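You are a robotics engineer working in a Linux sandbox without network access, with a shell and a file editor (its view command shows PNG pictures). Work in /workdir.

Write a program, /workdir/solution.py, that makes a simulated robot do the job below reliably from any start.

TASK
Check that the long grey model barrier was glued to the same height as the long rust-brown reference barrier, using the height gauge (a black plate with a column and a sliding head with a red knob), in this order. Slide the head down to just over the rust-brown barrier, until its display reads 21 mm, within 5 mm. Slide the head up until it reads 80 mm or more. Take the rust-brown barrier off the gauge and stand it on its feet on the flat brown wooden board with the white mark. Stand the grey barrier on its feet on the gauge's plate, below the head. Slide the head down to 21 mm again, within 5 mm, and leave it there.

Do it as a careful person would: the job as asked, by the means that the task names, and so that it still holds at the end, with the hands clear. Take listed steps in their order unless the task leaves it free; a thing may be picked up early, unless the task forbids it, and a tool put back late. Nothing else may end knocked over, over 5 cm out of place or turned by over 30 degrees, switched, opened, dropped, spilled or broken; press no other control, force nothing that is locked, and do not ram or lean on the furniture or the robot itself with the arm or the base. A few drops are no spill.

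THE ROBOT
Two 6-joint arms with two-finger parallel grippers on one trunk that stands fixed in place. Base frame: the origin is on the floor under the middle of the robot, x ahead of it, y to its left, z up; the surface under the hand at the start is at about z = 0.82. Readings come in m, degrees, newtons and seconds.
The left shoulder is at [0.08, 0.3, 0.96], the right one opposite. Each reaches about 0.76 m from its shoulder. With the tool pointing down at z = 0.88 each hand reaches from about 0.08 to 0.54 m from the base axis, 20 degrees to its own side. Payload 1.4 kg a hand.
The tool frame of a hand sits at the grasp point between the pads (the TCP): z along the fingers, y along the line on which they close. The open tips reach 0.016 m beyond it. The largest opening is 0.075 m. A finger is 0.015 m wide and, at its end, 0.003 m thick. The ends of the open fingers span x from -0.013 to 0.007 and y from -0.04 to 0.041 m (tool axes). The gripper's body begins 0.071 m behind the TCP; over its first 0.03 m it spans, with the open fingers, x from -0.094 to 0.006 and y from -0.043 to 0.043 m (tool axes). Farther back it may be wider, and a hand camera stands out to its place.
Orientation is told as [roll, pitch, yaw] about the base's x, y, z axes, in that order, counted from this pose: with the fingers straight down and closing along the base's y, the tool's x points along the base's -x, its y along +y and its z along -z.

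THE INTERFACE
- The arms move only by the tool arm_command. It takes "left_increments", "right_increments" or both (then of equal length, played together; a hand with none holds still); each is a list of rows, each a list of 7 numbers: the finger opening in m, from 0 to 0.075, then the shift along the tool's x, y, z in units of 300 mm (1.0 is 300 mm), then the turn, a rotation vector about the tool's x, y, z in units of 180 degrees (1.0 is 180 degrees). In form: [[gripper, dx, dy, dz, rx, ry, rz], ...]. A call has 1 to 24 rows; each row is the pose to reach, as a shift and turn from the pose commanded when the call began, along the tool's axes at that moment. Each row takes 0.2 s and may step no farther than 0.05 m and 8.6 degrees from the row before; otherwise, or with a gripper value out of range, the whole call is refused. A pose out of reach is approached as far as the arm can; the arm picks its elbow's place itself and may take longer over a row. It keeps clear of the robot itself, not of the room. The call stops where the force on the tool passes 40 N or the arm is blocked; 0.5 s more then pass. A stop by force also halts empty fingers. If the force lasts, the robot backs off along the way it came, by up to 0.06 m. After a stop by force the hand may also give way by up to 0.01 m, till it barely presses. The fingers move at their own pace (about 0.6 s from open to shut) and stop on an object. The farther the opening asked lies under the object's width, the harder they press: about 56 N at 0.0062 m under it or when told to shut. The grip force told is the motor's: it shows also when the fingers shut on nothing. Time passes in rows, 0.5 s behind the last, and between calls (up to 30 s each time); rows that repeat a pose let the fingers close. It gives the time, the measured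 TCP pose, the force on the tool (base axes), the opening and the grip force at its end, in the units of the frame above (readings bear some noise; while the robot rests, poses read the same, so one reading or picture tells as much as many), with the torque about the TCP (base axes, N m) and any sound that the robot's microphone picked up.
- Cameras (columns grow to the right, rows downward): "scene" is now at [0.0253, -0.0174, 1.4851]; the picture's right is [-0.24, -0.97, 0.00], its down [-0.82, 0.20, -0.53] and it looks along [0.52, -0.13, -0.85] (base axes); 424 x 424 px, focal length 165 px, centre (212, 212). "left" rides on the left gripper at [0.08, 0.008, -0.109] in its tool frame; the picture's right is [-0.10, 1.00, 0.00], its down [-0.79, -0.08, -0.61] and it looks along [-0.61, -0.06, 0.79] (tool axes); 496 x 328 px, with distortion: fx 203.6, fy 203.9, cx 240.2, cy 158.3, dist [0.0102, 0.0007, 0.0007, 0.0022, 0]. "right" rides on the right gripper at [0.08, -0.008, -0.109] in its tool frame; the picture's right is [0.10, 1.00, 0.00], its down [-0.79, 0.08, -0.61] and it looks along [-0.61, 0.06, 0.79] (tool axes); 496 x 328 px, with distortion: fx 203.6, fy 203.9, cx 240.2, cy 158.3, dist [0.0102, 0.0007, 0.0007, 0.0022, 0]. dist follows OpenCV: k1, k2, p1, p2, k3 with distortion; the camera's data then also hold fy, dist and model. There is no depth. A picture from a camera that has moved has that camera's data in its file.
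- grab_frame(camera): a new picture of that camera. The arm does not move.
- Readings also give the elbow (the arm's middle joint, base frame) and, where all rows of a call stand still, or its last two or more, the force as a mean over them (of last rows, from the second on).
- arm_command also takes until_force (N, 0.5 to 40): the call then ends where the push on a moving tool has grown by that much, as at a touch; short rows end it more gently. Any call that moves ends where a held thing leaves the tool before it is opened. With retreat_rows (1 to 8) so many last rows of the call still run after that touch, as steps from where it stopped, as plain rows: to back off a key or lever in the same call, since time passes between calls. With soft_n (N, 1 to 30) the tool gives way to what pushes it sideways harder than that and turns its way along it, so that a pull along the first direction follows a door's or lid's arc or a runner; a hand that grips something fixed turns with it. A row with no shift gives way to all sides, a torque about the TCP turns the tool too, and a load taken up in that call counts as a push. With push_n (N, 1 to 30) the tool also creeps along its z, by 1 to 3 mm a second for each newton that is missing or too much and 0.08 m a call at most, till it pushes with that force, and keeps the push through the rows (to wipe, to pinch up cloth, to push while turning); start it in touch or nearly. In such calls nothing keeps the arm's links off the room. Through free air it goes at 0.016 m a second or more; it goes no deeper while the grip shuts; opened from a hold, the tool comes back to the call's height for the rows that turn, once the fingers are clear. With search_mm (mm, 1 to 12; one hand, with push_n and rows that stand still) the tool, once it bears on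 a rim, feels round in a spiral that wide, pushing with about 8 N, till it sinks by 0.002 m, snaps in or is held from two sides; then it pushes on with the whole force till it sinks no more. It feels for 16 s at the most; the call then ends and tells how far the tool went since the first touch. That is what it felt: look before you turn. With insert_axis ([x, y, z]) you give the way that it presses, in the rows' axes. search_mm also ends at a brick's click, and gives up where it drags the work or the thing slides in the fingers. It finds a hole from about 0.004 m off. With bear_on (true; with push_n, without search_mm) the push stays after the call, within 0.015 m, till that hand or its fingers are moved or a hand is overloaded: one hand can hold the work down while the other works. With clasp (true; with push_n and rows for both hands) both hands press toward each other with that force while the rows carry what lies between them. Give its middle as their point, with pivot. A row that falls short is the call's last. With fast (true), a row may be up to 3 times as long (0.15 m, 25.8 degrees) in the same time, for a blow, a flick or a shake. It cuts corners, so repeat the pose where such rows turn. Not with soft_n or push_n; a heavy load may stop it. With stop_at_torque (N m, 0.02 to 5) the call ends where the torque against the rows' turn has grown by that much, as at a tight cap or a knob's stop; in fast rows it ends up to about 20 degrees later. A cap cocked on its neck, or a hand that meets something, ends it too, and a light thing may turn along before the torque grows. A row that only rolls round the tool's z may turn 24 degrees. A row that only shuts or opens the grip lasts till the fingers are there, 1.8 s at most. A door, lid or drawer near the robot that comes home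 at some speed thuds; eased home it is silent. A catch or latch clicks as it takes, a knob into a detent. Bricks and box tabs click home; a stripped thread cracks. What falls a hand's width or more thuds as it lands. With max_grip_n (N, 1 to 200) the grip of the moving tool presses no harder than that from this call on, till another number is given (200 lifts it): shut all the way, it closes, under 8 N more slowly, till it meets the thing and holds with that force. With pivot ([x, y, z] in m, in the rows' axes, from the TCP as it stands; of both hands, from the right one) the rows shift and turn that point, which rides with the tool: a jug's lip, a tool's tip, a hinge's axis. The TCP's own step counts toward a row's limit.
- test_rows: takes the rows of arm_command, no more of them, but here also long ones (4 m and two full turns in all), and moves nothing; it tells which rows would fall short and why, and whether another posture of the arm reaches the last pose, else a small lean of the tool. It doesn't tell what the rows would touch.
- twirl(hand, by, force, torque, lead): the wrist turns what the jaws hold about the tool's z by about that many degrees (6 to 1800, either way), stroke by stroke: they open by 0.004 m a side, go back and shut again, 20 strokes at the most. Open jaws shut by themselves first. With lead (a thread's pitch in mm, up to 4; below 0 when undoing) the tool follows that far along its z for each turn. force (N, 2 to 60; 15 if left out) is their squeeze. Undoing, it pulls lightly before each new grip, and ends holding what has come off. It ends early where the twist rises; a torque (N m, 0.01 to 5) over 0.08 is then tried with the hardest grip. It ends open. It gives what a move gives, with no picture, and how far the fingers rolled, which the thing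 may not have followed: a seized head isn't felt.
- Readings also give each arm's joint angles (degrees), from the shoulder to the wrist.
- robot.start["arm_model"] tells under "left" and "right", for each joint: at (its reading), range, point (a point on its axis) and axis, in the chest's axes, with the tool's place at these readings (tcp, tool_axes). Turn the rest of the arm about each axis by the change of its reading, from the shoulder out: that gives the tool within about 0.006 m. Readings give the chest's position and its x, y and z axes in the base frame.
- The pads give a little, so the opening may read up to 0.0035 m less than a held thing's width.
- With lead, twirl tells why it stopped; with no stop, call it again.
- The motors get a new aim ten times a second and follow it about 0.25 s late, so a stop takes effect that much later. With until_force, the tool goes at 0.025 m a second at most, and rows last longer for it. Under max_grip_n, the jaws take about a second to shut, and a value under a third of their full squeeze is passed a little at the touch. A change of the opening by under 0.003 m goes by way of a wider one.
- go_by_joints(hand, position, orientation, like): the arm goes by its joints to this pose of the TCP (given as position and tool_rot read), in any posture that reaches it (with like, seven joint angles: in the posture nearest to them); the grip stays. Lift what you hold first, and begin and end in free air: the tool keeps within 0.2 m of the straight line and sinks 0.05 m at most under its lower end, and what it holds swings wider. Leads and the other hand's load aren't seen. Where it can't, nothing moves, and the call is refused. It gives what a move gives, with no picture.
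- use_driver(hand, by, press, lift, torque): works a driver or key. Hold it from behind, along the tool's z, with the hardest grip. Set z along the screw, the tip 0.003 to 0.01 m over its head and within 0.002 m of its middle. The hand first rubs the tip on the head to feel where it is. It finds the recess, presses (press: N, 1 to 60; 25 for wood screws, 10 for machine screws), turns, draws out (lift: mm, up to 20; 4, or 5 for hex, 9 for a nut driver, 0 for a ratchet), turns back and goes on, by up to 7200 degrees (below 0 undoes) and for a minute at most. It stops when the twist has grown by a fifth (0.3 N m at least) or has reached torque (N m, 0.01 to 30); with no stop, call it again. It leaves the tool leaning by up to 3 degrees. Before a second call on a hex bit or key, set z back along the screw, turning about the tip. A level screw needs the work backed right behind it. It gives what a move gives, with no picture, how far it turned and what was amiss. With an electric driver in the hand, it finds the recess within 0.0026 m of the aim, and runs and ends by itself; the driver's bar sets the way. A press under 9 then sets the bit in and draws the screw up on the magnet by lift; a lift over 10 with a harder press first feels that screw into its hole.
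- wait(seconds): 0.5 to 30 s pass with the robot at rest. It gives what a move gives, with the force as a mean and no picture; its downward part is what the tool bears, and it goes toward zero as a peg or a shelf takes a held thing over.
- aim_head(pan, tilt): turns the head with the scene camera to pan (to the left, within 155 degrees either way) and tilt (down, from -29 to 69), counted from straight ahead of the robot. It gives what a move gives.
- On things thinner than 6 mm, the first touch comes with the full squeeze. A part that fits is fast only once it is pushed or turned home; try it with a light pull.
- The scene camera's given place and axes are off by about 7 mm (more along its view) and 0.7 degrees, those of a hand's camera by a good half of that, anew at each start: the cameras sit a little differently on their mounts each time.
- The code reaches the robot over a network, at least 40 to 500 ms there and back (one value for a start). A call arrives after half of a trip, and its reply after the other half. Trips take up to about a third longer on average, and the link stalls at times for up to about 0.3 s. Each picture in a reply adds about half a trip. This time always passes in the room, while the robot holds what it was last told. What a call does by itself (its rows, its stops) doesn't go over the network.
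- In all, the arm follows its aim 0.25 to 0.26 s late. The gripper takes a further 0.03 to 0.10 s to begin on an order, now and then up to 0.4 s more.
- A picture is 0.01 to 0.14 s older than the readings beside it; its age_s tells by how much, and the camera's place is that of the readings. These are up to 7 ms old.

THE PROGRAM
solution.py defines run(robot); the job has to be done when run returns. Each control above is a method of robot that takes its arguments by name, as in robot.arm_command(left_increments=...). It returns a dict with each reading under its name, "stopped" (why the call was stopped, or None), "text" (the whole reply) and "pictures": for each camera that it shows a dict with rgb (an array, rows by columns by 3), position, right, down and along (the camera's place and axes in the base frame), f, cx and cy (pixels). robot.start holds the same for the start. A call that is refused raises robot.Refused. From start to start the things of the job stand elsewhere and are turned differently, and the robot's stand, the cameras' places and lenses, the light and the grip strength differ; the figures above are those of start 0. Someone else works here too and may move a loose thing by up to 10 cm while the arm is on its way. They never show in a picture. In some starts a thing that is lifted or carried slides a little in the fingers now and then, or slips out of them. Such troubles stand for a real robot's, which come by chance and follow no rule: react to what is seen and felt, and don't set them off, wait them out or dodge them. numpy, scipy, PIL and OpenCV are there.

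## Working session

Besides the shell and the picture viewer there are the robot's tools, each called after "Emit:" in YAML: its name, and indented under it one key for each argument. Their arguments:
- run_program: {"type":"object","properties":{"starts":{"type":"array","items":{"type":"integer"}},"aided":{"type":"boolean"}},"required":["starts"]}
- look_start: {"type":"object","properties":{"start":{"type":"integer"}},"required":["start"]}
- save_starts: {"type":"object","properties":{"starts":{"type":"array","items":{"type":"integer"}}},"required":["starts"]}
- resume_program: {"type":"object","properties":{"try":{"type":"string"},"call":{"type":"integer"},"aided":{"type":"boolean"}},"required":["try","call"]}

Start 0 reads:
t: 0.0
left_position: [0.397, 0.3032, 0.8847]
left_tool_rot: [0.4, -0.1, 0.0]
left_ft_force: [-0.7, 0.0, 0.6]
left_torque: [0.0, -0.01, -0.01]
left_grip_width: 0.0749
left_grip_force: 0.0
left_joint angles: [-0.3, 26.7, 0.0, 93.3, 59.9, 90.4, -0.3]
left_elbow: [0.199, 0.3009, 1.1961]
right_position: [0.3978, -0.2997, 0.884]
right_tool_rot: [-0.3, -0.2, 0.5]
right_ft_force: [-0.2, 0.3, 0.1]
right_torque: [-0.05, 0.02, 0.03]
right_grip_width: 0.0749
right_grip_force: 0.0
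right_joint angles: [0.3, 26.8, 0.0, 93.3, 59.7, 90.3, -0.2]
right_elbow: [0.1991, -0.2991, 1.1959]
chest position: [-0.0001, -0.0001, 0.9599]
chest axes: [[1.0, 0.0, 0.0], [0.0, 1.0, 0.0], [0.0, 0.0, 1.0]]
head pan, tilt: [-13.8, 57.9]
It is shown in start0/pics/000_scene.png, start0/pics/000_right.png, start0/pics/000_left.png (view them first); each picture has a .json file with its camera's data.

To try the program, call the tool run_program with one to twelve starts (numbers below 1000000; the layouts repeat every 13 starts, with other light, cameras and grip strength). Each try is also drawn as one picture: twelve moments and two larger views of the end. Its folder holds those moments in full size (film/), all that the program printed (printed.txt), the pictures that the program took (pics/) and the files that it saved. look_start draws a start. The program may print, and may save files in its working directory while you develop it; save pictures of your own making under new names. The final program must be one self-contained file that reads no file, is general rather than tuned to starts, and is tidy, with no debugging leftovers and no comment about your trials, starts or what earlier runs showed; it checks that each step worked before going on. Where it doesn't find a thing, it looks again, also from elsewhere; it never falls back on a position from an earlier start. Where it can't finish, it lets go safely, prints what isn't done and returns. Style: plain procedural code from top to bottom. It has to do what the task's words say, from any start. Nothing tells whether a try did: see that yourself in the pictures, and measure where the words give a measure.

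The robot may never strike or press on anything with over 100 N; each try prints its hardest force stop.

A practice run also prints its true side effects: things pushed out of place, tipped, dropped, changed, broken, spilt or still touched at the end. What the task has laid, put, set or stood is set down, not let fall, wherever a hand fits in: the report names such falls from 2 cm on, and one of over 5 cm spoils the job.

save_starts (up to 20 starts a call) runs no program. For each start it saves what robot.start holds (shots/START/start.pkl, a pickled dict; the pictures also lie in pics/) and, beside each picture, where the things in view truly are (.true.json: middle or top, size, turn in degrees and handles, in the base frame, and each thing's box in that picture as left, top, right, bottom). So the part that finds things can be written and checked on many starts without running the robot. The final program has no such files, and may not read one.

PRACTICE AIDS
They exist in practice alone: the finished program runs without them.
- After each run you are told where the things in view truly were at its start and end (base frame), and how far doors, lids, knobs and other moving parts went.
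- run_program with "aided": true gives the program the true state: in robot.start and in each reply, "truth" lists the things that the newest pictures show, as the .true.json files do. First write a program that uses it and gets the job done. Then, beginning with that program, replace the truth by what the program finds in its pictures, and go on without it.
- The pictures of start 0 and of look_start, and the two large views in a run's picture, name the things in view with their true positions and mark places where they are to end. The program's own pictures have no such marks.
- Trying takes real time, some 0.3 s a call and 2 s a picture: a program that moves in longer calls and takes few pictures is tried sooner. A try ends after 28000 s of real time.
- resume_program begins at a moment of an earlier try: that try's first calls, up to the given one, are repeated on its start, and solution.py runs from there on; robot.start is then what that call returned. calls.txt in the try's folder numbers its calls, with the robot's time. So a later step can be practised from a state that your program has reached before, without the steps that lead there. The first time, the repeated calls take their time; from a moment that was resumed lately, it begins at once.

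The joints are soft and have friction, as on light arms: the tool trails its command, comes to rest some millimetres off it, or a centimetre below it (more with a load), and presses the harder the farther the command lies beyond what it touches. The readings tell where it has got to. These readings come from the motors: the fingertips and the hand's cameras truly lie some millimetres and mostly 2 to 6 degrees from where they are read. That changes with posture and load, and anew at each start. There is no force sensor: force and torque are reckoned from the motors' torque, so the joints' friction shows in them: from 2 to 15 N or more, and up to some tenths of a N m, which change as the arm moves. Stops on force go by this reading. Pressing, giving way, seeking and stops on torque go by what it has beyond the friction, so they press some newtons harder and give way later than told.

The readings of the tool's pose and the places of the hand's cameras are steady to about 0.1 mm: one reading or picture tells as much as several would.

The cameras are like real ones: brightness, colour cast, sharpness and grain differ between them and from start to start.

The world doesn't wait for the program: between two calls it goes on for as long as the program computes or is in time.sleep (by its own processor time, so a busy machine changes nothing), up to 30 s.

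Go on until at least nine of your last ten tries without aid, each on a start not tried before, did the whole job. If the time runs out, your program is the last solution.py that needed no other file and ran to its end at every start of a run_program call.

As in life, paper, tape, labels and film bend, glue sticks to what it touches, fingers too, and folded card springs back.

```bash
cd /workdir; ls -laR . | head -50; cat start0/pics/*.json; nproc; free -g
```

```text
.:
total 16
drwxr-xr-x  4 agent agent 4096 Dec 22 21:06 .
drwxr-xr-x 22 root  root  4096 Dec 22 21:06 ..
drwxr-xr-x  2 agent agent 4096 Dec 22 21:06 pics
drwxr-xr-x  3 agent agent 4096 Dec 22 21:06 start0

./pics:
total 8
drwxr-xr-x 2 agent agent 4096 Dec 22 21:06 .
drwxr-xr-x 4 agent agent 4096 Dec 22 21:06 ..

./start0:
total 12
drwxr-xr-x 3 agent agent 4096 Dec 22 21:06 .
drwxr-xr-x 4 agent agent 4096 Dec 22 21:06 ..
drwxr-xr-x 2 agent agent 4096 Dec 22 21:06 pics

./start0/pics:
total 700
drwxr-xr-x 2 agent agent   4096 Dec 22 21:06 .
drwxr-xr-x 3 agent agent   4096 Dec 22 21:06 ..
-rw-r--r-- 1 agent agent    274 Jan  1  1970 000_left.json
-rw-r--r-- 1 agent agent 198604 Jan  1  1970 000_left.png
-rw-r--r-- 1 agent agent    277 Jan  1  1970 000_right.json
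-rw-r--r-- 1 agent agent 214508 Jan  1  1970 000_right.png
-rw-r--r-- 1 agent agent    200 Jan  1  1970 000_scene.json
-rw-r--r-- 1 agent agent 274787 Jan  1  1970 000_scene.png
{"position": [0.3172, 0.31, 0.9938], "right": [0.0948, 0.9955, 0.0075], "down": [0.7867, -0.0795, 0.6122], "along": [0.6101, -0.0521, -0.7906], "f": 203.6, "cx": 240.2, "cy": 158.3, "fy": 203.9, "dist": [0.0102, 0.0007, 0.0007, 0.0022, 0], "model": "radial", "age_s": 0.039}{"position": [0.3176, -0.3077, 0.9932], "right": [-0.1084, 0.9941, -0.0061], "down": [0.7845, 0.0894, 0.6137], "along": [0.6107, 0.0617, -0.7895], "f": 203.6, "cx": 240.2, "cy": 158.3, "fy": 203.9, "dist": [0.0102, 0.0007, 0.0007, 0.0022, 0], "model": "radial", "age_s": 0.034}{"position": [0.0253, -0.0174, 1.4851], "right": [-0.2382, -0.9712, 0.0], "down": [-0.8225, 0.2017, -0.5318], "along": [0.5165, -0.1267, -0.8469], "f": 164.6, "cx": 212.0, "cy": 212.0, "age_s": 0.047}2
               total        used        free      shared  buff/cache   available
Mem:               3           0           3           0           0           3
Swap:              0           0           0
```

View /workdir/start0/pics/000_scene.png

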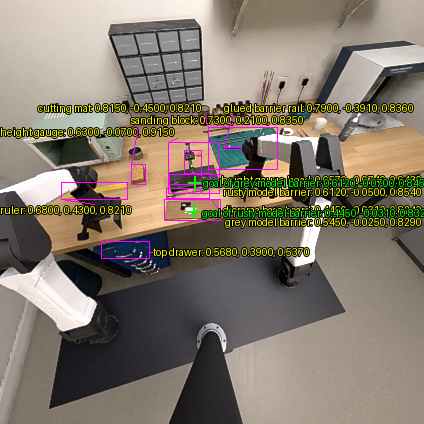

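View /workdir/start0/pics/000_right.png

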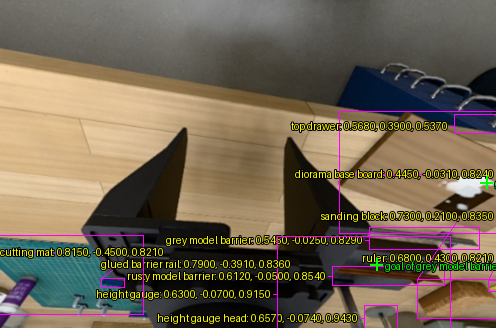

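View /workdir/start0/pics/000_left.png

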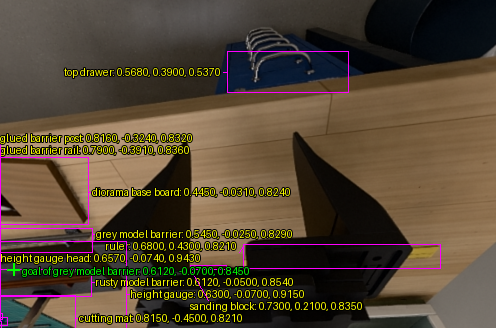

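Emit:
save_starts:
  starts: [0,1,2,3,4,5,6,7,8,9,10,11,12]

```text
shots/0: start.pkl, pics/000_scene.true.json, pics/000_right.true.json, pics/000_left.true.json
shots/1: start.pkl, pics/000_scene.true.json, pics/000_right.true.json, pics/000_left.true.json
shots/2: start.pkl, pics/000_scene.true.json, pics/000_right.true.json, pics/000_left.true.json
shots/3: start.pkl, pics/000_scene.true.json, pics/000_right.true.json, pics/000_left.true.json
shots/4: start.pkl, pics/000_scene.true.json, pics/000_right.true.json, pics/000_left.true.json
shots/5: start.pkl, pics/000_scene.true.json, pics/000_right.true.json, pics/000_left.true.json
shots/6: start.pkl, pics/000_scene.true.json, pics/000_right.true.json, pics/000_left.true.json
shots/7: start.pkl, pics/000_scene.true.json, pics/000_right.true.json, pics/000_left.true.json
shots/8: start.pkl, pics/000_scene.true.json, pics/000_right.true.json, pics/000_left.true.json
shots/9: start.pkl, pics/000_scene.true.json, pics/000_right.true.json, pics/000_left.true.json
shots/10: start.pkl, pics/000_scene.true.json, pics/000_right.true.json, pics/000_left.true.json
shots/11: start.pkl, pics/000_scene.true.json, pics/000_right.true.json, pics/000_left.true.json
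shots/12: start.pkl, pics/000_scene.true.json, pics/000_right.true.json, pics/000_left.true.json
```

Emit:
look_start:
  start: 1

```text
t: 0.0
left_position: [0.398, 0.2995, 0.885]
left_tool_rot: [-0.7, -0.3, -0.1]
left_ft_force: [-0.2, -0.6, -0.1]
left_torque: [0.03, -0.01, -0.03]
left_grip_width: 0.075
left_grip_force: 0.1
left_joint angles: [-0.2, 26.7, 0.0, 93.3, 59.7, 89.3, -0.3]
left_elbow: [0.1981, 0.2999, 1.196]
right_position: [0.3988, -0.2995, 0.8841]
right_tool_rot: [-0.4, -0.4, 0.5]
right_ft_force: [0.0, 0.2, -0.8]
right_torque: [0.02, 0.03, 0.0]
right_grip_width: 0.075
right_grip_force: 0.1
right_joint angles: [0.3, 26.8, 0.0, 93.3, 59.5, 90.4, -0.2]
right_elbow: [0.199, -0.2989, 1.1961]
chest position: [0.0001, 0.0, 0.9597]
chest axes: [[1.0, 0.0, 0.0], [0.0, 1.0, 0.0], [0.0, 0.0, 1.0]]
head pan, tilt: [-2.7, 51.0]
pictures: runs/002_start1/pics/000_scene.png, runs/002_start1/pics/000_right.png, runs/002_start1/pics/000_left.png
```

```bash
cd /workdir; ls shots/0 shots/0/pics; cat shots/0/pics/000_scene.true.json; python3 -c "
import pickle
d=pickle.load(open('shots/0/start.pkl','rb'))
for k,v in d.items():
    if k!='pictures': print(k,':',v)
for k,v in d['pictures'].items(): print(k,{a:b for a,b in v.items() if a!='rgb'})
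"; python3 -c "import cv2,scipy,numpy,sys;print(cv2.__version__,scipy.__version__,numpy.__version__,sys.version)"; pip list 2>/dev/null
```

```text
shots/0:
pics
start.pkl

shots/0/pics:
000_left.json
000_left.png
000_left.true.json
000_right.json
000_right.png
000_right.true.json
000_scene.json
000_scene.png
000_scene.true.json
{"time_s": 0.0, "things": [{"name": "height gauge head", "centre": [0.657, -0.074, 0.943], "handles": [[0.66, -0.115, 0.948]], "moves": "slides", "axis": [0.0, 0.0, 1.0], "now": 0.0588, "shut_open": [0.0, 0.095], "box": [184, 150, 201, 173]}, {"name": "rusty model barrier", "centre": [0.612, -0.05, 0.854], "size": [0.21, 0.02, 0.019], "yaw": -90.0, "tilt": 0, "foot_top_z": [0.845, 0.864], "box": [169, 174, 210, 184]}, {"name": "diorama base board", "centre": [0.445, -0.031, 0.824], "size": [0.25, 0.1, 0.009], "yaw": 78.0, "tilt": 0, "foot_top_z": [0.82, 0.829], "box": [164, 199, 220, 220]}, {"name": "grey model barrier", "centre": [0.545, -0.025, 0.829], "size": [0.21, 0.02, 0.019], "yaw": -91.0, "tilt": 0, "foot_top_z": [0.82, 0.839], "box": [166, 188, 209, 198]}, {"name": "height gauge plate", "top": [0.612, -0.07, 0.845], "size": [0.24, 0.044], "yaw": -90.0}, {"name": "ruler", "centre": [0.68, 0.43, 0.821], "size": [0.312, 0.034, 0.003], "yaw": -90.0, "tilt": 0, "foot_top_z": [0.82, 0.823], "box": [61, 182, 127, 199]}, {"name": "height gauge", "centre": [0.63, -0.07, 0.915], "size": [0.25, 0.12, 0.191], "yaw": -90.0, "tilt": 0, "foot_top_z": [0.82, 1.011], "box": [168, 142, 219, 193]}, {"name": "sanding block", "centre": [0.73, 0.21, 0.835], "size": [0.11, 0.062, 0.03], "yaw": 0.0, "tilt": 0, "foot_top_z": [0.82, 0.85], "box": [131, 164, 145, 184]}, {"name": "top drawer", "centre": [0.568, 0.39, 0.537], "handles": [[0.41, 0.39, 0.552]], "moves":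 "slides", "axis": [-1.0, 0.0, 0.0], "now": 0.0, "shut_open": [0.0, 0.315], "box": [101, 241, 149, 258]}, {"name": "glued barrier rail", "centre": [0.79, -0.391, 0.836], "size": [0.21, 0.01, 0.003], "yaw": -106.0, "tilt": 90, "foot_top_z": [0.831, 0.842], "box": [224, 147, 241, 149]}, {"name": "glued barrier post", "centre": [0.816, -0.324, 0.832], "size": [0.02, 0.02, 0.019], "yaw": -106.0, "tilt": 0, "foot_top_z": [0.823, 0.842]}, {"name": "cutting mat", "centre": [0.815, -0.45, 0.821], "size": [0.45, 0.3, 0.003], "yaw": -90.0, "tilt": 0, "foot_top_z": [0.82, 0.823], "box": [208, 127, 277, 169]}]}stopped : None
text : t: 0.0
left_position: [0.397, 0.3032, 0.8847]
left_tool_rot: [0.4, -0.1, 0.0]
left_ft_force: [-0.7, 0.0, 0.6]
left_torque: [0.0, -0.01, -0.01]
left_grip_width: 0.0749
left_grip_force: 0.0
left_joint angles: [-0.3, 26.7, 0.0, 93.3, 59.9, 90.4, -0.3]
left_elbow: [0.199, 0.3009, 1.1961]
right_position: [0.3978, -0.2997, 0.884]
right_tool_rot: [-0.3, -0.2, 0.5]
right_ft_force: [-0.2, 0.3, 0.1]
right_torque: [-0.05, 0.02, 0.03]
right_grip_width: 0.0749
right_grip_force: 0.0
right_joint angles: [0.3, 26.8, 0.0, 93.3, 59.7, 90.3, -0.2]
right_elbow: [0.1991, -0.2991, 1.1959]
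chest position: [-0.0001, -0.0001, 0.9599]
chest axes: [[1.0, 0.0, 0.0], [0.0, 1.0, 0.0], [0.0, 0.0, 1.0]]
head pan, tilt: [-13.8, 57.9]
t : 0.0
left_position : [0.397, 0.3032, 0.8847]
left_tool_rot : [0.4, -0.1, 0.0]
left_ft_force : [-0.7, 0.0, 0.6]
left_torque : [0.0, -0.01, -0.01]
left_grip_width : 0.0749
left_grip_force : 0.0
left_joint angles : [-0.3, 26.7, 0.0, 93.3, 59.9, 90.4, -0.3]
left_elbow : [0.199, 0.3009, 1.1961]
right_position : [0.3978, -0.2997, 0.884]
right_tool_rot : [-0.3, -0.2, 0.5]
right_ft_force : [-0.2, 0.3, 0.1]
right_torque : [-0.05, 0.02, 0.03]
right_grip_width : 0.0749
right_grip_force : 0.0
right_joint angles : [0.3, 26.8, 0.0, 93.3, 59.7, 90.3, -0.2]
right_elbow : [0.1991, -0.2991, 1.1959]
chest position : [-0.0001, -0.0001, 0.9599]
chest axes : [[1.0, 0.0, 0.0], [0.0, 1.0, 0.0], [0.0, 0.0, 1.0]]
head pan, tilt : [-13.8, 57.9]
arm_model : {'left': {'at': [-0.28, 26.72, 0.0, 93.32, 59.9, 90.44, -0.28], 'range': [[-148.0, 173.0], [-88.0, 118.0], [0.0, 0.0], [2.0, 175.0], [-88.0, 88.0], [2.0, 178.0], [-118.0, 118.0]], 'point': [[0.06, 0.3, -0.0409], [0.08, 0.3001, 0.0], [0.08, 0.3001, 0.0], [0.1987, 0.3007, 0.2358], [0.4408, 0.3019, 0.1651], [0.4804, 0.3021, 0.0912], [0.441, 0.3022, 0.0558]], 'axis': [[0.0, 0.0, -1.0], [-0.005, 1.0, 0.0], [0.0, 0.0, 0.0], [-0.005, 1.0, 0.0], [-0.005, 1.0, 0.0], [1.0, 0.005, 0.0011], [-0.0011, -0.0076, 1.0]], 'slides': [False, False, False, False, False, False, False], 'tcp': [0.3971, 0.3032, -0.0752], 'tool_axes': [[-1.0, 0.0, -0.0011], [0.0, 1.0, 0.0076], [0.0011, 0.0076, -1.0]]}, 'right': {'at': [0.28, 26.83, 0.0, 93.28, 59.72, 90.34, -0.19], 'range': [[-148.0, 173.0], [-88.0, 118.0], [0.0, 0.0], [2.0, 175.0], [-88.0, 88.0], [2.0, 178.0], [-118.0, 118.0]], 'point': [[0.06, -0.3, -0.0409], [0.08, -0.2999, 0.0],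 [0.08, -0.2999, 0.0], [0.1991, -0.2993, 0.2356], [0.4412, -0.2981, 0.1646], [0.4809, -0.2979, 0.0907], [0.4415, -0.2983, 0.0553]], 'axis': [[0.0, 0.0, 1.0], [-0.005, 1.0, 0.0], [0.0, 0.0, 0.0], [-0.005, 1.0, 0.0], [-0.005, 1.0, 0.0], [-1.0, -0.005, -0.0029], [0.0029, -0.0059, -1.0]], 'slides': [False, False, False, False, False, False, False], 'tcp': [0.3979, -0.2995, -0.0758], 'tool_axes': [[-1.0, -0.0083, -0.0029], [-0.0083, 0.9999, -0.0059], [0.0029, -0.0059, -1.0]]}}
scene {'position': array([ 0.0253, -0.0174,  1.4851]), 'right': array([-0.2382, -0.9712,  0.    ]), 'down': array([-0.8225,  0.2017, -0.5318]), 'along': array([ 0.5165, -0.1267, -0.8469]), 'f': 164.6, 'cx': 212.0, 'cy': 212.0, 'age_s': 0.047}
right {'position': array([ 0.3176, -0.3077,  0.9932]), 'right': array([-0.1084,  0.9941, -0.0061]), 'down': array([0.7845, 0.0894, 0.6137]), 'along': array([ 0.6107,  0.0617, -0.7895]), 'f': 203.6, 'cx': 240.2, 'cy': 158.3, 'fy': 203.9, 'dist': array([0.0102, 0.0007, 0.0007, 0.0022, 0.    ]), 'model': 'radial', 'age_s': 0.034}
left {'position': array([0.3172, 0.31  , 0.9938]), 'right': array([0.0948, 0.9955, 0.0075]), 'down': array([ 0.7867, -0.0795,  0.6122]), 'along': array([ 0.6101, -0.0521, -0.7906]), 'f': 203.6, 'cx': 240.2, 'cy': 158.3, 'fy': 203.9, 'dist': array([0.0102, 0.0007, 0.0007, 0.0022, 0.    ]), 'model': 'radial', 'age_s': 0.039}
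4.12.0 1.16.1 2.3.5 3.13.15 (main, Aug  5 2026, 12:25:43) [GCC 15.3.0]
```

```bash
cd /workdir; mkdir -p v; python3 -c "
import json,pickle
for s in range(13):
    t=json.load(open(f'shots/{s}/pics/000_scene.true.json'))
    d=pickle.load(open(f'shots/{s}/start.pkl','rb'))
    print('---',s,d['head pan, tilt'],d['left_position'],d['pictures']['scene']['position'],d['pictures']['scene']['f'],d['pictures']['left']['f'])
    for th in t['things']:
        if th['name'] in ('top drawer',):continue
        print('  ',{k:v for k,v in th.items() if k not in('box','moves','axis','tilt')})
"
python3 -c "
import cv2,numpy as np
ims=[cv2.imread(f'/workdir/shots/{s}/pics/000_scene.png') for s in range(12)]
cv2.imwrite('/workdir/v/all.png',np.vstack([np.hstack(ims[i*4:i*4+4]) for i in range(3)]))
cv2.imwrite('/workdir/v/z0.png',cv2.resize(ims[0][120:240,130:250],None,fx=8,fy=8,interpolation=cv2.INTER_CUBIC))
"
```

```text
--- 0 [-13.8, 57.9] [0.397, 0.3032, 0.8847] [ 0.0253 -0.0174  1.4851] 164.6 203.6
   {'name': 'height gauge head', 'centre': [0.657, -0.074, 0.943], 'handles': [[0.66, -0.115, 0.948]], 'now': 0.0588, 'shut_open': [0.0, 0.095]}
   {'name': 'rusty model barrier', 'centre': [0.612, -0.05, 0.854], 'size': [0.21, 0.02, 0.019], 'yaw': -90.0, 'foot_top_z': [0.845, 0.864]}
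   {'name': 'diorama base board', 'centre': [0.445, -0.031, 0.824], 'size': [0.25, 0.1, 0.009], 'yaw': 78.0, 'foot_top_z': [0.82, 0.829]}
   {'name': 'grey model barrier', 'centre': [0.545, -0.025, 0.829], 'size': [0.21, 0.02, 0.019], 'yaw': -91.0, 'foot_top_z': [0.82, 0.839]}
   {'name': 'height gauge plate', 'top': [0.612, -0.07, 0.845], 'size': [0.24, 0.044], 'yaw': -90.0}
   {'name': 'ruler', 'centre': [0.68, 0.43, 0.821], 'size': [0.312, 0.034, 0.003], 'yaw': -90.0, 'foot_top_z': [0.82, 0.823]}
   {'name': 'height gauge', 'centre': [0.63, -0.07, 0.915], 'size': [0.25, 0.12, 0.191], 'yaw': -90.0, 'foot_top_z': [0.82, 1.011]}
   {'name': 'sanding block', 'centre': [0.73, 0.21, 0.835], 'size': [0.11, 0.062, 0.03], 'yaw': 0.0, 'foot_top_z': [0.82, 0.85]}
   {'name': 'glued barrier rail', 'centre': [0.79, -0.391, 0.836], 'size': [0.21, 0.01, 0.003], 'yaw': -106.0, 'foot_top_z': [0.831, 0.842]}
   {'name': 'glued barrier post', 'centre': [0.816, -0.324, 0.832], 'size': [0.02, 0.02, 0.019], 'yaw': -106.0, 'foot_top_z': [0.823, 0.842]}
   {'name': 'cutting mat', 'centre': [0.815, -0.45, 0.821], 'size': [0.45, 0.3, 0.003], 'yaw': -90.0, 'foot_top_z': [0.82, 0.823]}
--- 1 [-2.7, 51.0] [0.398, 0.2995, 0.885] [ 0.0352 -0.0038  1.4945] 159.3 203.6
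   {'name': 'height gauge head', 'centre': [0.557, -0.024, 0.943], 'handles': [[0.56, -0.065, 0.948]], 'now': 0.0588, 'shut_open': [0.0, 0.095]}
   {'name': 'rusty model barrier', 'centre': [0.512, 0.0, 0.854], 'size': [0.21, 0.02, 0.019], 'yaw': -90.0, 'foot_top_z': [0.845, 0.864]}
   {'name': 'diorama base board', 'centre': [0.358, -0.07, 0.824], 'size': [0.25, 0.1, 0.009], 'yaw': 79.0, 'foot_top_z': [0.82, 0.829]}
   {'name': 'grey model barrier', 'centre': [0.445, 0.025, 0.829], 'size': [0.21, 0.02, 0.019], 'yaw': -91.0, 'foot_top_z': [0.82, 0.839]}
   {'name': 'height gauge plate', 'top': [0.512, -0.02, 0.845], 'size': [0.24, 0.044], 'yaw': -90.0}
   {'name': 'sanding block', 'centre': [0.63, 0.26, 0.835], 'size': [0.11, 0.062, 0.03], 'yaw': 0.0, 'foot_top_z': [0.82, 0.85]}
   {'name': 'ruler', 'centre': [0.58, 0.48, 0.821], 'size': [0.312, 0.034, 0.003], 'yaw': -90.0, 'foot_top_z': [0.82, 0.823]}
   {'name': 'glued barrier rail', 'centre': [0.69, -0.341, 0.836], 'size': [0.21, 0.01, 0.003], 'yaw': -106.0, 'foot_top_z': [0.831, 0.842]}
   {'name': 'height gauge', 'centre': [0.53, -0.02, 0.915], 'size': [0.25, 0.12, 0.191], 'yaw': -90.0, 'foot_top_z': [0.82, 1.011]}
   {'name': 'cutting mat', 'centre': [0.715, -0.4, 0.821], 'size': [0.45, 0.3, 0.003], 'yaw': -90.0, 'foot_top_z': [0.82, 0.823]}
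   {'name': 'barrier rail', 'centre': [0.772, -0.325, 0.825], 'size': [0.21, 0.01, 0.003], 'yaw': -89.0, 'foot_top_z': [0.823, 0.826]}
   {'name': 'offcut tin', 'centre': [0.79, 0.265, 0.84], 'size': [0.072, 0.07, 0.04], 'yaw': -90.0, 'foot_top_z': [0.82, 0.86]}
   {'name': 'barrier rail', 'centre': [0.804, -0.31, 0.825], 'size': [0.21, 0.01, 0.003], 'yaw': -91.0, 'foot_top_z': [0.823, 0.826]}
   {'name': 'super glue cap', 'centre': [0.7, -0.585, 0.895], 'size': [0.02, 0.02, 0.032], 'yaw': -105.0, 'foot_top_z': [0.879, 0.911]}
   {'name': 'super glue bottle', 'centre': [0.7, -0.585, 0.865], 'size': [0.027, 0.027, 0.085], 'yaw': -105.0, 'foot_top_z': [0.823, 0.908]}
--- 2 [-10.6, 56.6] [0.3969, 0.2977, 0.8851] [ 0.0277 -0.0137  1.4868] 167.1 203.6
   {'name': 'height gauge head', 'centre': [0.607, -0.024, 0.943], 'handles': [[0.61, -0.065, 0.948]], 'now': 0.0588, 'shut_open': [0.0, 0.095]}
   {'name': 'rusty model barrier', 'centre': [0.562, 0.0, 0.854], 'size': [0.21, 0.02, 0.019], 'yaw': -90.0, 'foot_top_z': [0.845, 0.864]}
   {'name': 'diorama base board', 'centre': [0.418, -0.105, 0.824], 'size': [0.25, 0.1, 0.009], 'yaw': 82.0, 'foot_top_z': [0.82, 0.829]}
   {'name': 'grey model barrier', 'centre': [0.495, 0.025, 0.829], 'size': [0.21, 0.02, 0.019], 'yaw': -91.0, 'foot_top_z': [0.82, 0.839]}
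   {'name': 'height gauge plate', 'top': [0.562, -0.02, 0.845], 'size': [0.24, 0.044], 'yaw': -90.0}
   {'name': 'sanding block', 'centre': [0.68, 0.26, 0.835], 'size': [0.11, 0.062, 0.03], 'yaw': 0.0, 'foot_top_z': [0.82, 0.85]}
   {'name': 'ruler', 'centre': [0.63, 0.48, 0.821], 'size': [0.312, 0.034, 0.003], 'yaw': -90.0, 'foot_top_z': [0.82, 0.823]}
   {'name': 'height gauge', 'centre': [0.58, -0.02, 0.915], 'size': [0.25, 0.12, 0.191], 'yaw': -90.0, 'foot_top_z': [0.82, 1.011]}
   {'name': 'glued barrier rail', 'centre': [0.74, -0.341, 0.836], 'size': [0.21, 0.01, 0.003], 'yaw': -106.0, 'foot_top_z': [0.831, 0.842]}
   {'name': 'cutting mat', 'centre': [0.765, -0.4, 0.821], 'size': [0.45, 0.3, 0.003], 'yaw': -90.0, 'foot_top_z': [0.82, 0.823]}
   {'name': 'barrier rail', 'centre': [0.822, -0.325, 0.825], 'size': [0.21, 0.01, 0.003], 'yaw': -89.0, 'foot_top_z': [0.823, 0.826]}
   {'name': 'offcut tin', 'centre': [0.84, 0.265, 0.84], 'size': [0.072, 0.07, 0.04], 'yaw': -90.0, 'foot_top_z': [0.82, 0.86]}
--- 3 [7.8, 43.7] [0.3979, 0.3008, 0.8859] [0.0414 0.0119 1.5051] 171.5 203.6
   {'name': 'height gauge head', 'centre': [0.607, -0.024, 0.943], 'handles': [[0.61, -0.065, 0.948]], 'now': 0.0588, 'shut_open': [0.0, 0.095]}
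   {'name': 'rusty model barrier', 'centre': [0.562, 0.0, 0.854], 'size': [0.21, 0.02, 0.019], 'yaw': -90.0, 'foot_top_z': [0.845, 0.864]}
   {'name': 'diorama base board', 'centre': [0.401, 0.051, 0.824], 'size': [0.25, 0.1, 0.009], 'yaw': 90.0, 'foot_top_z': [0.82, 0.829]}
   {'name': 'grey model barrier', 'centre': [0.495, 0.025, 0.829], 'size': [0.21, 0.02, 0.019], 'yaw': -91.0, 'foot_top_z': [0.82, 0.839]}
   {'name': 'height gauge plate', 'top': [0.562, -0.02, 0.845], 'size': [0.24, 0.044], 'yaw': -90.0}
   {'name': 'sanding block', 'centre': [0.68, 0.26, 0.835], 'size': [0.11, 0.062, 0.03], 'yaw': 0.0, 'foot_top_z': [0.82, 0.85]}
   {'name': 'ruler', 'centre': [0.63, 0.48, 0.821], 'size': [0.312, 0.034, 0.003], 'yaw': -90.0, 'foot_top_z': [0.82, 0.823]}
   {'name': 'height gauge', 'centre': [0.58, -0.02, 0.915], 'size': [0.25, 0.12, 0.191], 'yaw': -90.0, 'foot_top_z': [0.82, 1.011]}
   {'name': 'glued barrier rail', 'centre': [0.74, -0.341, 0.836], 'size': [0.21, 0.01, 0.003], 'yaw': -106.0, 'foot_top_z': [0.831, 0.842]}
   {'name': 'cutting mat', 'centre': [0.765, -0.4, 0.821], 'size': [0.45, 0.3, 0.003], 'yaw': -90.0, 'foot_top_z': [0.82, 0.823]}
   {'name': 'barrier rail', 'centre': [0.822, -0.325, 0.825], 'size': [0.21, 0.01, 0.003], 'yaw': -89.0, 'foot_top_z': [0.823, 0.826]}
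   {'name': 'offcut tin', 'centre': [0.84, 0.265, 0.84], 'size': [0.072, 0.07, 0.04], 'yaw': -90.0, 'foot_top_z': [0.82, 0.86]}
--- 4 [0.5, 44.5] [0.3975, 0.3008, 0.8853] [4.160e-02 7.000e-04 1.504e+00] 163.1 203.6
   {'name': 'height gauge head', 'centre': [0.607, -0.024, 0.943], 'handles': [[0.61, -0.065, 0.948]], 'now': 0.0588, 'shut_open': [0.0, 0.095]}
   {'name': 'rusty model barrier', 'centre': [0.562, 0.0, 0.854], 'size': [0.21, 0.02, 0.019], 'yaw': -90.0, 'foot_top_z': [0.845, 0.864]}
   {'name': 'diorama base board', 'centre': [0.429, 0.044, 0.824], 'size': [0.25, 0.1, 0.009], 'yaw': 90.0, 'foot_top_z': [0.82, 0.829]}
   {'name': 'grey model barrier', 'centre': [0.495, 0.025, 0.829], 'size': [0.21, 0.02, 0.019], 'yaw': -91.0, 'foot_top_z': [0.82, 0.839]}
   {'name': 'height gauge plate', 'top': [0.562, -0.02, 0.845], 'size': [0.24, 0.044], 'yaw': -90.0}
   {'name': 'sanding block', 'centre': [0.68, 0.26, 0.835], 'size': [0.11, 0.062, 0.03], 'yaw': 0.0, 'foot_top_z': [0.82, 0.85]}
   {'name': 'ruler', 'centre': [0.63, 0.48, 0.821], 'size': [0.312, 0.034, 0.003], 'yaw': -90.0, 'foot_top_z': [0.82, 0.823]}
   {'name': 'height gauge', 'centre': [0.58, -0.02, 0.915], 'size': [0.25, 0.12, 0.191], 'yaw': -90.0, 'foot_top_z': [0.82, 1.011]}
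   {'name': 'glued barrier rail', 'centre': [0.74, -0.341, 0.836], 'size': [0.21, 0.01, 0.003], 'yaw': -106.0, 'foot_top_z': [0.831, 0.842]}
   {'name': 'glued barrier post', 'centre': [0.766, -0.274, 0.832], 'size': [0.02, 0.02, 0.019], 'yaw': -106.0, 'foot_top_z': [0.823, 0.842]}
   {'name': 'cutting mat', 'centre': [0.765, -0.4, 0.821], 'size': [0.45, 0.3, 0.003], 'yaw': -90.0, 'foot_top_z': [0.82, 0.823]}
   {'name': 'barrier rail', 'centre': [0.822, -0.325, 0.825], 'size': [0.21, 0.01, 0.003], 'yaw': -89.0, 'foot_top_z': [0.823, 0.826]}
   {'name': 'offcut tin', 'centre': [0.84, 0.265, 0.84], 'size': [0.072, 0.07, 0.04], 'yaw': -90.0, 'foot_top_z': [0.82, 0.86]}
--- 5 [0.3, 53.4] [0.3977, 0.2989, 0.8857] [3.260e-02 4.000e-04 1.491e+00] 198.2 203.6
   {'name': 'height gauge head', 'centre': [0.607, -0.074, 0.943], 'handles': [[0.61, -0.115, 0.948]], 'now': 0.0588, 'shut_open': [0.0, 0.095]}
   {'name': 'rusty model barrier', 'centre': [0.562, -0.05, 0.854], 'size': [0.21, 0.02, 0.019], 'yaw': -90.0, 'foot_top_z': [0.845, 0.864]}
   {'name': 'diorama base board', 'centre': [0.431, -0.035, 0.824], 'size': [0.25, 0.1, 0.009], 'yaw': -92.0, 'foot_top_z': [0.82, 0.829]}
   {'name': 'grey model barrier', 'centre': [0.495, -0.025, 0.829], 'size': [0.21, 0.02, 0.019], 'yaw': -91.0, 'foot_top_z': [0.82, 0.839]}
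   {'name': 'height gauge plate', 'top': [0.562, -0.07, 0.845], 'size': [0.24, 0.044], 'yaw': -90.0}
   {'name': 'ruler', 'centre': [0.63, 0.43, 0.821], 'size': [0.312, 0.034, 0.003], 'yaw': -90.0, 'foot_top_z': [0.82, 0.823]}
   {'name': 'height gauge', 'centre': [0.58, -0.07, 0.915], 'size': [0.25, 0.12, 0.191], 'yaw': -90.0, 'foot_top_z': [0.82, 1.011]}
   {'name': 'sanding block', 'centre': [0.68, 0.21, 0.835], 'size': [0.11, 0.062, 0.03], 'yaw': 0.0, 'foot_top_z': [0.82, 0.85]}
   {'name': 'glued barrier rail', 'centre': [0.74, -0.391, 0.836], 'size': [0.21, 0.01, 0.003], 'yaw': -106.0, 'foot_top_z': [0.831, 0.842]}
   {'name': 'glued barrier post', 'centre': [0.766, -0.324, 0.832], 'size': [0.02, 0.02, 0.019], 'yaw': -106.0, 'foot_top_z': [0.823, 0.842]}
   {'name': 'cutting mat', 'centre': [0.765, -0.45, 0.821], 'size': [0.45, 0.3, 0.003], 'yaw': -90.0, 'foot_top_z': [0.82, 0.823]}
   {'name': 'barrier rail', 'centre': [0.822, -0.375, 0.825], 'size': [0.21, 0.01, 0.003], 'yaw': -89.0, 'foot_top_z': [0.823, 0.826]}
--- 6 [15.9, 62.2] [0.3995, 0.2972, 0.8848] [0.0194 0.0186 1.4798] 165.4 203.6
   {'name': 'height gauge head', 'centre': [0.607, -0.074, 0.943], 'handles': [[0.61, -0.115, 0.948]], 'now': 0.0588, 'shut_open': [0.0, 0.095]}
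   {'name': 'rusty model barrier', 'centre': [0.562, -0.05, 0.854], 'size': [0.21, 0.02, 0.019], 'yaw': -90.0, 'foot_top_z': [0.845, 0.864]}
   {'name': 'diorama base board', 'centre': [0.397, 0.093, 0.824], 'size': [0.25, 0.1, 0.009], 'yaw': -84.0, 'foot_top_z': [0.82, 0.829]}
   {'name': 'grey model barrier', 'centre': [0.495, -0.025, 0.829], 'size': [0.21, 0.02, 0.019], 'yaw': -91.0, 'foot_top_z': [0.82, 0.839]}
   {'name': 'height gauge plate', 'top': [0.562, -0.07, 0.845], 'size': [0.24, 0.044], 'yaw': -90.0}
   {'name': 'ruler', 'centre': [0.63, 0.43, 0.821], 'size': [0.312, 0.034, 0.003], 'yaw': -90.0, 'foot_top_z': [0.82, 0.823]}
   {'name': 'sanding block', 'centre': [0.68, 0.21, 0.835], 'size': [0.11, 0.062, 0.03], 'yaw': 0.0, 'foot_top_z': [0.82, 0.85]}
   {'name': 'height gauge', 'centre': [0.58, -0.07, 0.915], 'size': [0.25, 0.12, 0.191], 'yaw': -90.0, 'foot_top_z': [0.82, 1.011]}
   {'name': 'glued barrier rail', 'centre': [0.74, -0.391, 0.836], 'size': [0.21, 0.01, 0.003], 'yaw': -106.0, 'foot_top_z': [0.831, 0.842]}
   {'name': 'cutting mat', 'centre': [0.765, -0.45, 0.821], 'size': [0.45, 0.3, 0.003], 'yaw': -90.0, 'foot_top_z': [0.82, 0.823]}
   {'name': 'barrier rail', 'centre': [0.822, -0.375, 0.825], 'size': [0.21, 0.01, 0.003], 'yaw': -89.0, 'foot_top_z': [0.823, 0.826]}
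--- 7 [-15.9, 57.0] [0.3979, 0.3031, 0.8853] [ 0.0256 -0.0204  1.4862] 192.8 203.6
   {'name': 'height gauge head', 'centre': [0.607, -0.024, 0.943], 'handles': [[0.61, -0.065, 0.948]], 'now': 0.0588, 'shut_open': [0.0, 0.095]}
   {'name': 'rusty model barrier', 'centre': [0.562, 0.0, 0.854], 'size': [0.21, 0.02, 0.019], 'yaw': -90.0, 'foot_top_z': [0.845, 0.864]}
   {'name': 'diorama base board', 'centre': [0.398, 0.0, 0.824], 'size': [0.25, 0.1, 0.009], 'yaw': -77.0, 'foot_top_z': [0.82, 0.829]}
   {'name': 'grey model barrier', 'centre': [0.495, 0.025, 0.829], 'size': [0.21, 0.02, 0.019], 'yaw': -91.0, 'foot_top_z': [0.82, 0.839]}
   {'name': 'height gauge plate', 'top': [0.562, -0.02, 0.845], 'size': [0.24, 0.044], 'yaw': -90.0}
   {'name': 'sanding block', 'centre': [0.68, 0.26, 0.835], 'size': [0.11, 0.062, 0.03], 'yaw': 0.0, 'foot_top_z': [0.82, 0.85]}
   {'name': 'ruler', 'centre': [0.63, 0.48, 0.821], 'size': [0.312, 0.034, 0.003], 'yaw': -90.0, 'foot_top_z': [0.82, 0.823]}
   {'name': 'height gauge', 'centre': [0.58, -0.02, 0.915], 'size': [0.25, 0.12, 0.191], 'yaw': -90.0, 'foot_top_z': [0.82, 1.011]}
   {'name': 'glued barrier rail', 'centre': [0.74, -0.341, 0.836], 'size': [0.21, 0.01, 0.003], 'yaw': -106.0, 'foot_top_z': [0.831, 0.842]}
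   {'name': 'cutting mat', 'centre': [0.765, -0.4, 0.821], 'size': [0.45, 0.3, 0.003], 'yaw': -90.0, 'foot_top_z': [0.82, 0.823]}
   {'name': 'barrier rail', 'centre': [0.822, -0.325, 0.825], 'size': [0.21, 0.01, 0.003], 'yaw': -89.0, 'foot_top_z': [0.823, 0.826]}
   {'name': 'offcut tin', 'centre': [0.84, 0.265, 0.84], 'size': [0.072, 0.07, 0.04], 'yaw': -90.0, 'foot_top_z': [0.82, 0.86]}
--- 8 [5.5, 53.5] [0.3971, 0.3027, 0.8858] [0.0321 0.0075 1.491 ] 170.6 203.6
   {'name': 'height gauge head', 'centre': [0.607, -0.074, 0.943], 'handles': [[0.61, -0.115, 0.948]], 'now': 0.0588, 'shut_open': [0.0, 0.095]}
   {'name': 'rusty model barrier', 'centre': [0.562, -0.05, 0.854], 'size': [0.21, 0.02, 0.019], 'yaw': -90.0, 'foot_top_z': [0.845, 0.864]}
   {'name': 'diorama base board', 'centre': [0.388, -0.045, 0.824], 'size': [0.25, 0.1, 0.009], 'yaw': 85.0, 'foot_top_z': [0.82, 0.829]}
   {'name': 'grey model barrier', 'centre': [0.495, -0.025, 0.829], 'size': [0.21, 0.02, 0.019], 'yaw': -91.0, 'foot_top_z': [0.82, 0.839]}
   {'name': 'height gauge plate', 'top': [0.562, -0.07, 0.845], 'size': [0.24, 0.044], 'yaw': -90.0}
   {'name': 'ruler', 'centre': [0.63, 0.43, 0.821], 'size': [0.312, 0.034, 0.003], 'yaw': -90.0, 'foot_top_z': [0.82, 0.823]}
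   {'name': 'height gauge', 'centre': [0.58, -0.07, 0.915], 'size': [0.25, 0.12, 0.191], 'yaw': -90.0, 'foot_top_z': [0.82, 1.011]}
   {'name': 'sanding block', 'centre': [0.68, 0.21, 0.835], 'size': [0.11, 0.062, 0.03], 'yaw': 0.0, 'foot_top_z': [0.82, 0.85]}
   {'name': 'glued barrier rail', 'centre': [0.74, -0.391, 0.836], 'size': [0.21, 0.01, 0.003], 'yaw': -106.0, 'foot_top_z': [0.831, 0.842]}
   {'name': 'cutting mat', 'centre': [0.765, -0.45, 0.821], 'size': [0.45, 0.3, 0.003], 'yaw': -90.0, 'foot_top_z': [0.82, 0.823]}
   {'name': 'barrier rail', 'centre': [0.822, -0.375, 0.825], 'size': [0.21, 0.01, 0.003], 'yaw': -89.0, 'foot_top_z': [0.823, 0.826]}
--- 9 [-11.5, 48.2] [0.3971, 0.301, 0.885] [ 0.0364 -0.0167  1.4985] 206.6 203.6
   {'name': 'height gauge head', 'centre': [0.607, -0.024, 0.943], 'handles': [[0.61, -0.065, 0.948]], 'now': 0.0588, 'shut_open': [0.0, 0.095]}
   {'name': 'rusty model barrier', 'centre': [0.562, 0.0, 0.854], 'size': [0.21, 0.02, 0.019], 'yaw': -90.0, 'foot_top_z': [0.845, 0.864]}
   {'name': 'diorama base board', 'centre': [0.394, 0.027, 0.824], 'size': [0.25, 0.1, 0.009], 'yaw': -88.0, 'foot_top_z': [0.82, 0.829]}
   {'name': 'grey model barrier', 'centre': [0.495, 0.025, 0.829], 'size': [0.21, 0.02, 0.019], 'yaw': -91.0, 'foot_top_z': [0.82, 0.839]}
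   {'name': 'height gauge plate', 'top': [0.562, -0.02, 0.845], 'size': [0.24, 0.044], 'yaw': -90.0}
   {'name': 'sanding block', 'centre': [0.68, 0.26, 0.835], 'size': [0.11, 0.062, 0.03], 'yaw': 0.0, 'foot_top_z': [0.82, 0.85]}
   {'name': 'ruler', 'centre': [0.63, 0.48, 0.821], 'size': [0.312, 0.034, 0.003], 'yaw': -90.0, 'foot_top_z': [0.82, 0.823]}
   {'name': 'height gauge', 'centre': [0.58, -0.02, 0.915], 'size': [0.25, 0.12, 0.191], 'yaw': -90.0, 'foot_top_z': [0.82, 1.011]}
   {'name': 'glued barrier rail', 'centre': [0.74, -0.341, 0.836], 'size': [0.21, 0.01, 0.003], 'yaw': -106.0, 'foot_top_z': [0.831, 0.842]}
   {'name': 'glued barrier post', 'centre': [0.766, -0.274, 0.832], 'size': [0.02, 0.02, 0.019], 'yaw': -106.0, 'foot_top_z': [0.823, 0.842]}
   {'name': 'cutting mat', 'centre': [0.765, -0.4, 0.821], 'size': [0.45, 0.3, 0.003], 'yaw': -90.0, 'foot_top_z': [0.82, 0.823]}
   {'name': 'barrier rail', 'centre': [0.822, -0.325, 0.825], 'size': [0.21, 0.01, 0.003], 'yaw': -89.0, 'foot_top_z': [0.823, 0.826]}
   {'name': 'offcut tin', 'centre': [0.84, 0.265, 0.84], 'size': [0.072, 0.07, 0.04], 'yaw': -90.0, 'foot_top_z': [0.82, 0.86]}
--- 10 [-8.0, 54.7] [0.3976, 0.3032, 0.8888] [ 0.0303 -0.0108  1.4893] 176.7 203.6
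   {'name': 'height gauge head', 'centre': [0.607, 0.026, 0.943], 'handles': [[0.61, -0.015, 0.948]], 'now': 0.0588, 'shut_open': [0.0, 0.095]}
   {'name': 'rusty model barrier', 'centre': [0.562, 0.05, 0.854], 'size': [0.21, 0.02, 0.019], 'yaw': -90.0, 'foot_top_z': [0.845, 0.864]}
   {'name': 'diorama base board', 'centre': [0.398, -0.022, 0.824], 'size': [0.25, 0.1, 0.009], 'yaw': -93.0, 'foot_top_z': [0.82, 0.829]}
   {'name': 'grey model barrier', 'centre': [0.495, 0.075, 0.829], 'size': [0.21, 0.02, 0.019], 'yaw': -91.0, 'foot_top_z': [0.82, 0.839]}
   {'name': 'height gauge plate', 'top': [0.562, 0.03, 0.845], 'size': [0.24, 0.044], 'yaw': -90.0}
   {'name': 'sanding block', 'centre': [0.68, 0.31, 0.835], 'size': [0.11, 0.062, 0.03], 'yaw': 0.0, 'foot_top_z': [0.82, 0.85]}
   {'name': 'ruler', 'centre': [0.63, 0.53, 0.821], 'size': [0.312, 0.034, 0.003], 'yaw': -90.0, 'foot_top_z': [0.82, 0.823]}
   {'name': 'height gauge', 'centre': [0.58, 0.03, 0.915], 'size': [0.25, 0.12, 0.191], 'yaw': -90.0, 'foot_top_z': [0.82, 1.011]}
   {'name': 'glued barrier rail', 'centre': [0.74, -0.291, 0.836], 'size': [0.21, 0.01, 0.003], 'yaw': -106.0, 'foot_top_z': [0.831, 0.842]}
   {'name': 'cutting mat', 'centre': [0.765, -0.35, 0.821], 'size': [0.45, 0.3, 0.003], 'yaw': -90.0, 'foot_top_z': [0.82, 0.823]}
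   {'name': 'super glue cap', 'centre': [0.75, -0.535, 0.895], 'size': [0.02, 0.02, 0.032], 'yaw': -105.0, 'foot_top_z': [0.879, 0.911]}
   {'name': 'super glue bottle', 'centre': [0.75, -0.535, 0.865], 'size': [0.027, 0.027, 0.085], 'yaw': -105.0, 'foot_top_z': [0.823, 0.908]}
   {'name': 'pigment dish', 'centre': [0.65, -0.64, 0.826], 'size': [0.078, 0.076, 0.013], 'yaw': -90.0, 'foot_top_z': [0.82, 0.833]}
   {'name': 'barrier rail', 'centre': [0.822, -0.275, 0.825], 'size': [0.21, 0.01, 0.003], 'yaw': -89.0, 'foot_top_z': [0.823, 0.826]}
   {'name': 'offcut tin', 'centre': [0.84, 0.315, 0.84], 'size': [0.072, 0.07, 0.04], 'yaw': -90.0, 'foot_top_z': [0.82, 0.86]}
--- 11 [-13.9, 60.0] [0.3942, 0.2975, 0.8893] [ 0.0227 -0.0169  1.4825] 203.0 203.6
   {'name': 'height gauge head', 'centre': [0.607, -0.024, 0.943], 'handles': [[0.61, -0.065, 0.948]], 'now': 0.0588, 'shut_open': [0.0, 0.095]}
   {'name': 'rusty model barrier', 'centre': [0.562, 0.0, 0.854], 'size': [0.21, 0.02, 0.019], 'yaw': -90.0, 'foot_top_z': [0.845, 0.864]}
   {'name': 'diorama base board', 'centre': [0.412, -0.099, 0.824], 'size': [0.25, 0.1, 0.009], 'yaw': -103.0, 'foot_top_z': [0.82, 0.829]}
   {'name': 'grey model barrier', 'centre': [0.5, 0.025, 0.829], 'size': [0.21, 0.02, 0.019], 'yaw': -90.0, 'foot_top_z': [0.82, 0.839]}
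   {'name': 'height gauge plate', 'top': [0.562, -0.02, 0.845], 'size': [0.24, 0.044], 'yaw': -90.0}
   {'name': 'sanding block', 'centre': [0.68, 0.26, 0.835], 'size': [0.11, 0.062, 0.03], 'yaw': 0.0, 'foot_top_z': [0.82, 0.85]}
   {'name': 'ruler', 'centre': [0.63, 0.48, 0.821], 'size': [0.312, 0.034, 0.003], 'yaw': -90.0, 'foot_top_z': [0.82, 0.823]}
   {'name': 'height gauge', 'centre': [0.58, -0.02, 0.915], 'size': [0.25, 0.12, 0.191], 'yaw': -90.0, 'foot_top_z': [0.82, 1.011]}
   {'name': 'glued barrier rail', 'centre': [0.74, -0.341, 0.836], 'size': [0.21, 0.01, 0.003], 'yaw': -106.0, 'foot_top_z': [0.831, 0.842]}
   {'name': 'cutting mat', 'centre': [0.765, -0.4, 0.821], 'size': [0.45, 0.3, 0.003], 'yaw': -90.0, 'foot_top_z': [0.82, 0.823]}
   {'name': 'barrier rail', 'centre': [0.822, -0.325, 0.825], 'size': [0.21, 0.01, 0.003], 'yaw': -89.0, 'foot_top_z': [0.823, 0.826]}
--- 12 [-12.3, 59.0] [0.3988, 0.3009, 0.8849] [ 0.0243 -0.0153  1.4837] 205.6 203.6
   {'name': 'height gauge head', 'centre': [0.557, 0.026, 0.943], 'handles': [[0.56, -0.015, 0.948]], 'now': 0.0588, 'shut_open': [0.0, 0.095]}
   {'name': 'rusty model barrier', 'centre': [0.512, 0.05, 0.854], 'size': [0.21, 0.02, 0.019], 'yaw': -90.0, 'foot_top_z': [0.845, 0.864]}
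   {'name': 'diorama base board', 'centre': [0.361, -0.029, 0.824], 'size': [0.25, 0.1, 0.009], 'yaw': -98.0, 'foot_top_z': [0.82, 0.829]}
   {'name': 'grey model barrier', 'centre': [0.445, 0.075, 0.829], 'size': [0.21, 0.02, 0.019], 'yaw': -91.0, 'foot_top_z': [0.82, 0.839]}
   {'name': 'height gauge plate', 'top': [0.512, 0.03, 0.845], 'size': [0.24, 0.044], 'yaw': -90.0}
   {'name': 'sanding block', 'centre': [0.63, 0.31, 0.835], 'size': [0.11, 0.062, 0.03], 'yaw': 0.0, 'foot_top_z': [0.82, 0.85]}
   {'name': 'glued barrier rail', 'centre': [0.69, -0.291, 0.836], 'size': [0.21, 0.01, 0.003], 'yaw': -106.0, 'foot_top_z': [0.831, 0.842]}
   {'name': 'ruler', 'centre': [0.58, 0.53, 0.821], 'size': [0.312, 0.034, 0.003], 'yaw': -90.0, 'foot_top_z': [0.82, 0.823]}
   {'name': 'height gauge', 'centre': [0.53, 0.03, 0.915], 'size': [0.25, 0.12, 0.191], 'yaw': -90.0, 'foot_top_z': [0.82, 1.011]}
   {'name': 'cutting mat', 'centre': [0.715, -0.35, 0.821], 'size': [0.45, 0.3, 0.003], 'yaw': -90.0, 'foot_top_z': [0.82, 0.823]}
   {'name': 'barrier rail', 'centre': [0.772, -0.275, 0.825], 'size': [0.21, 0.01, 0.003], 'yaw': -89.0, 'foot_top_z': [0.823, 0.826]}
   {'name': 'super glue cap', 'centre': [0.7, -0.535, 0.895], 'size': [0.02, 0.02, 0.032], 'yaw': -105.0, 'foot_top_z': [0.879, 0.911]}
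   {'name': 'super glue bottle', 'centre': [0.7, -0.535, 0.865], 'size': [0.027, 0.027, 0.085], 'yaw': -105.0, 'foot_top_z': [0.823, 0.908]}
   {'name': 'offcut tin', 'centre': [0.79, 0.315, 0.84], 'size': [0.072, 0.07, 0.04], 'yaw': -90.0, 'foot_top_z': [0.82, 0.86]}
   {'name': 'pigment dish', 'centre': [0.6, -0.64, 0.826], 'size': [0.078, 0.076, 0.013], 'yaw': -90.0, 'foot_top_z': [0.82, 0.833]}
```

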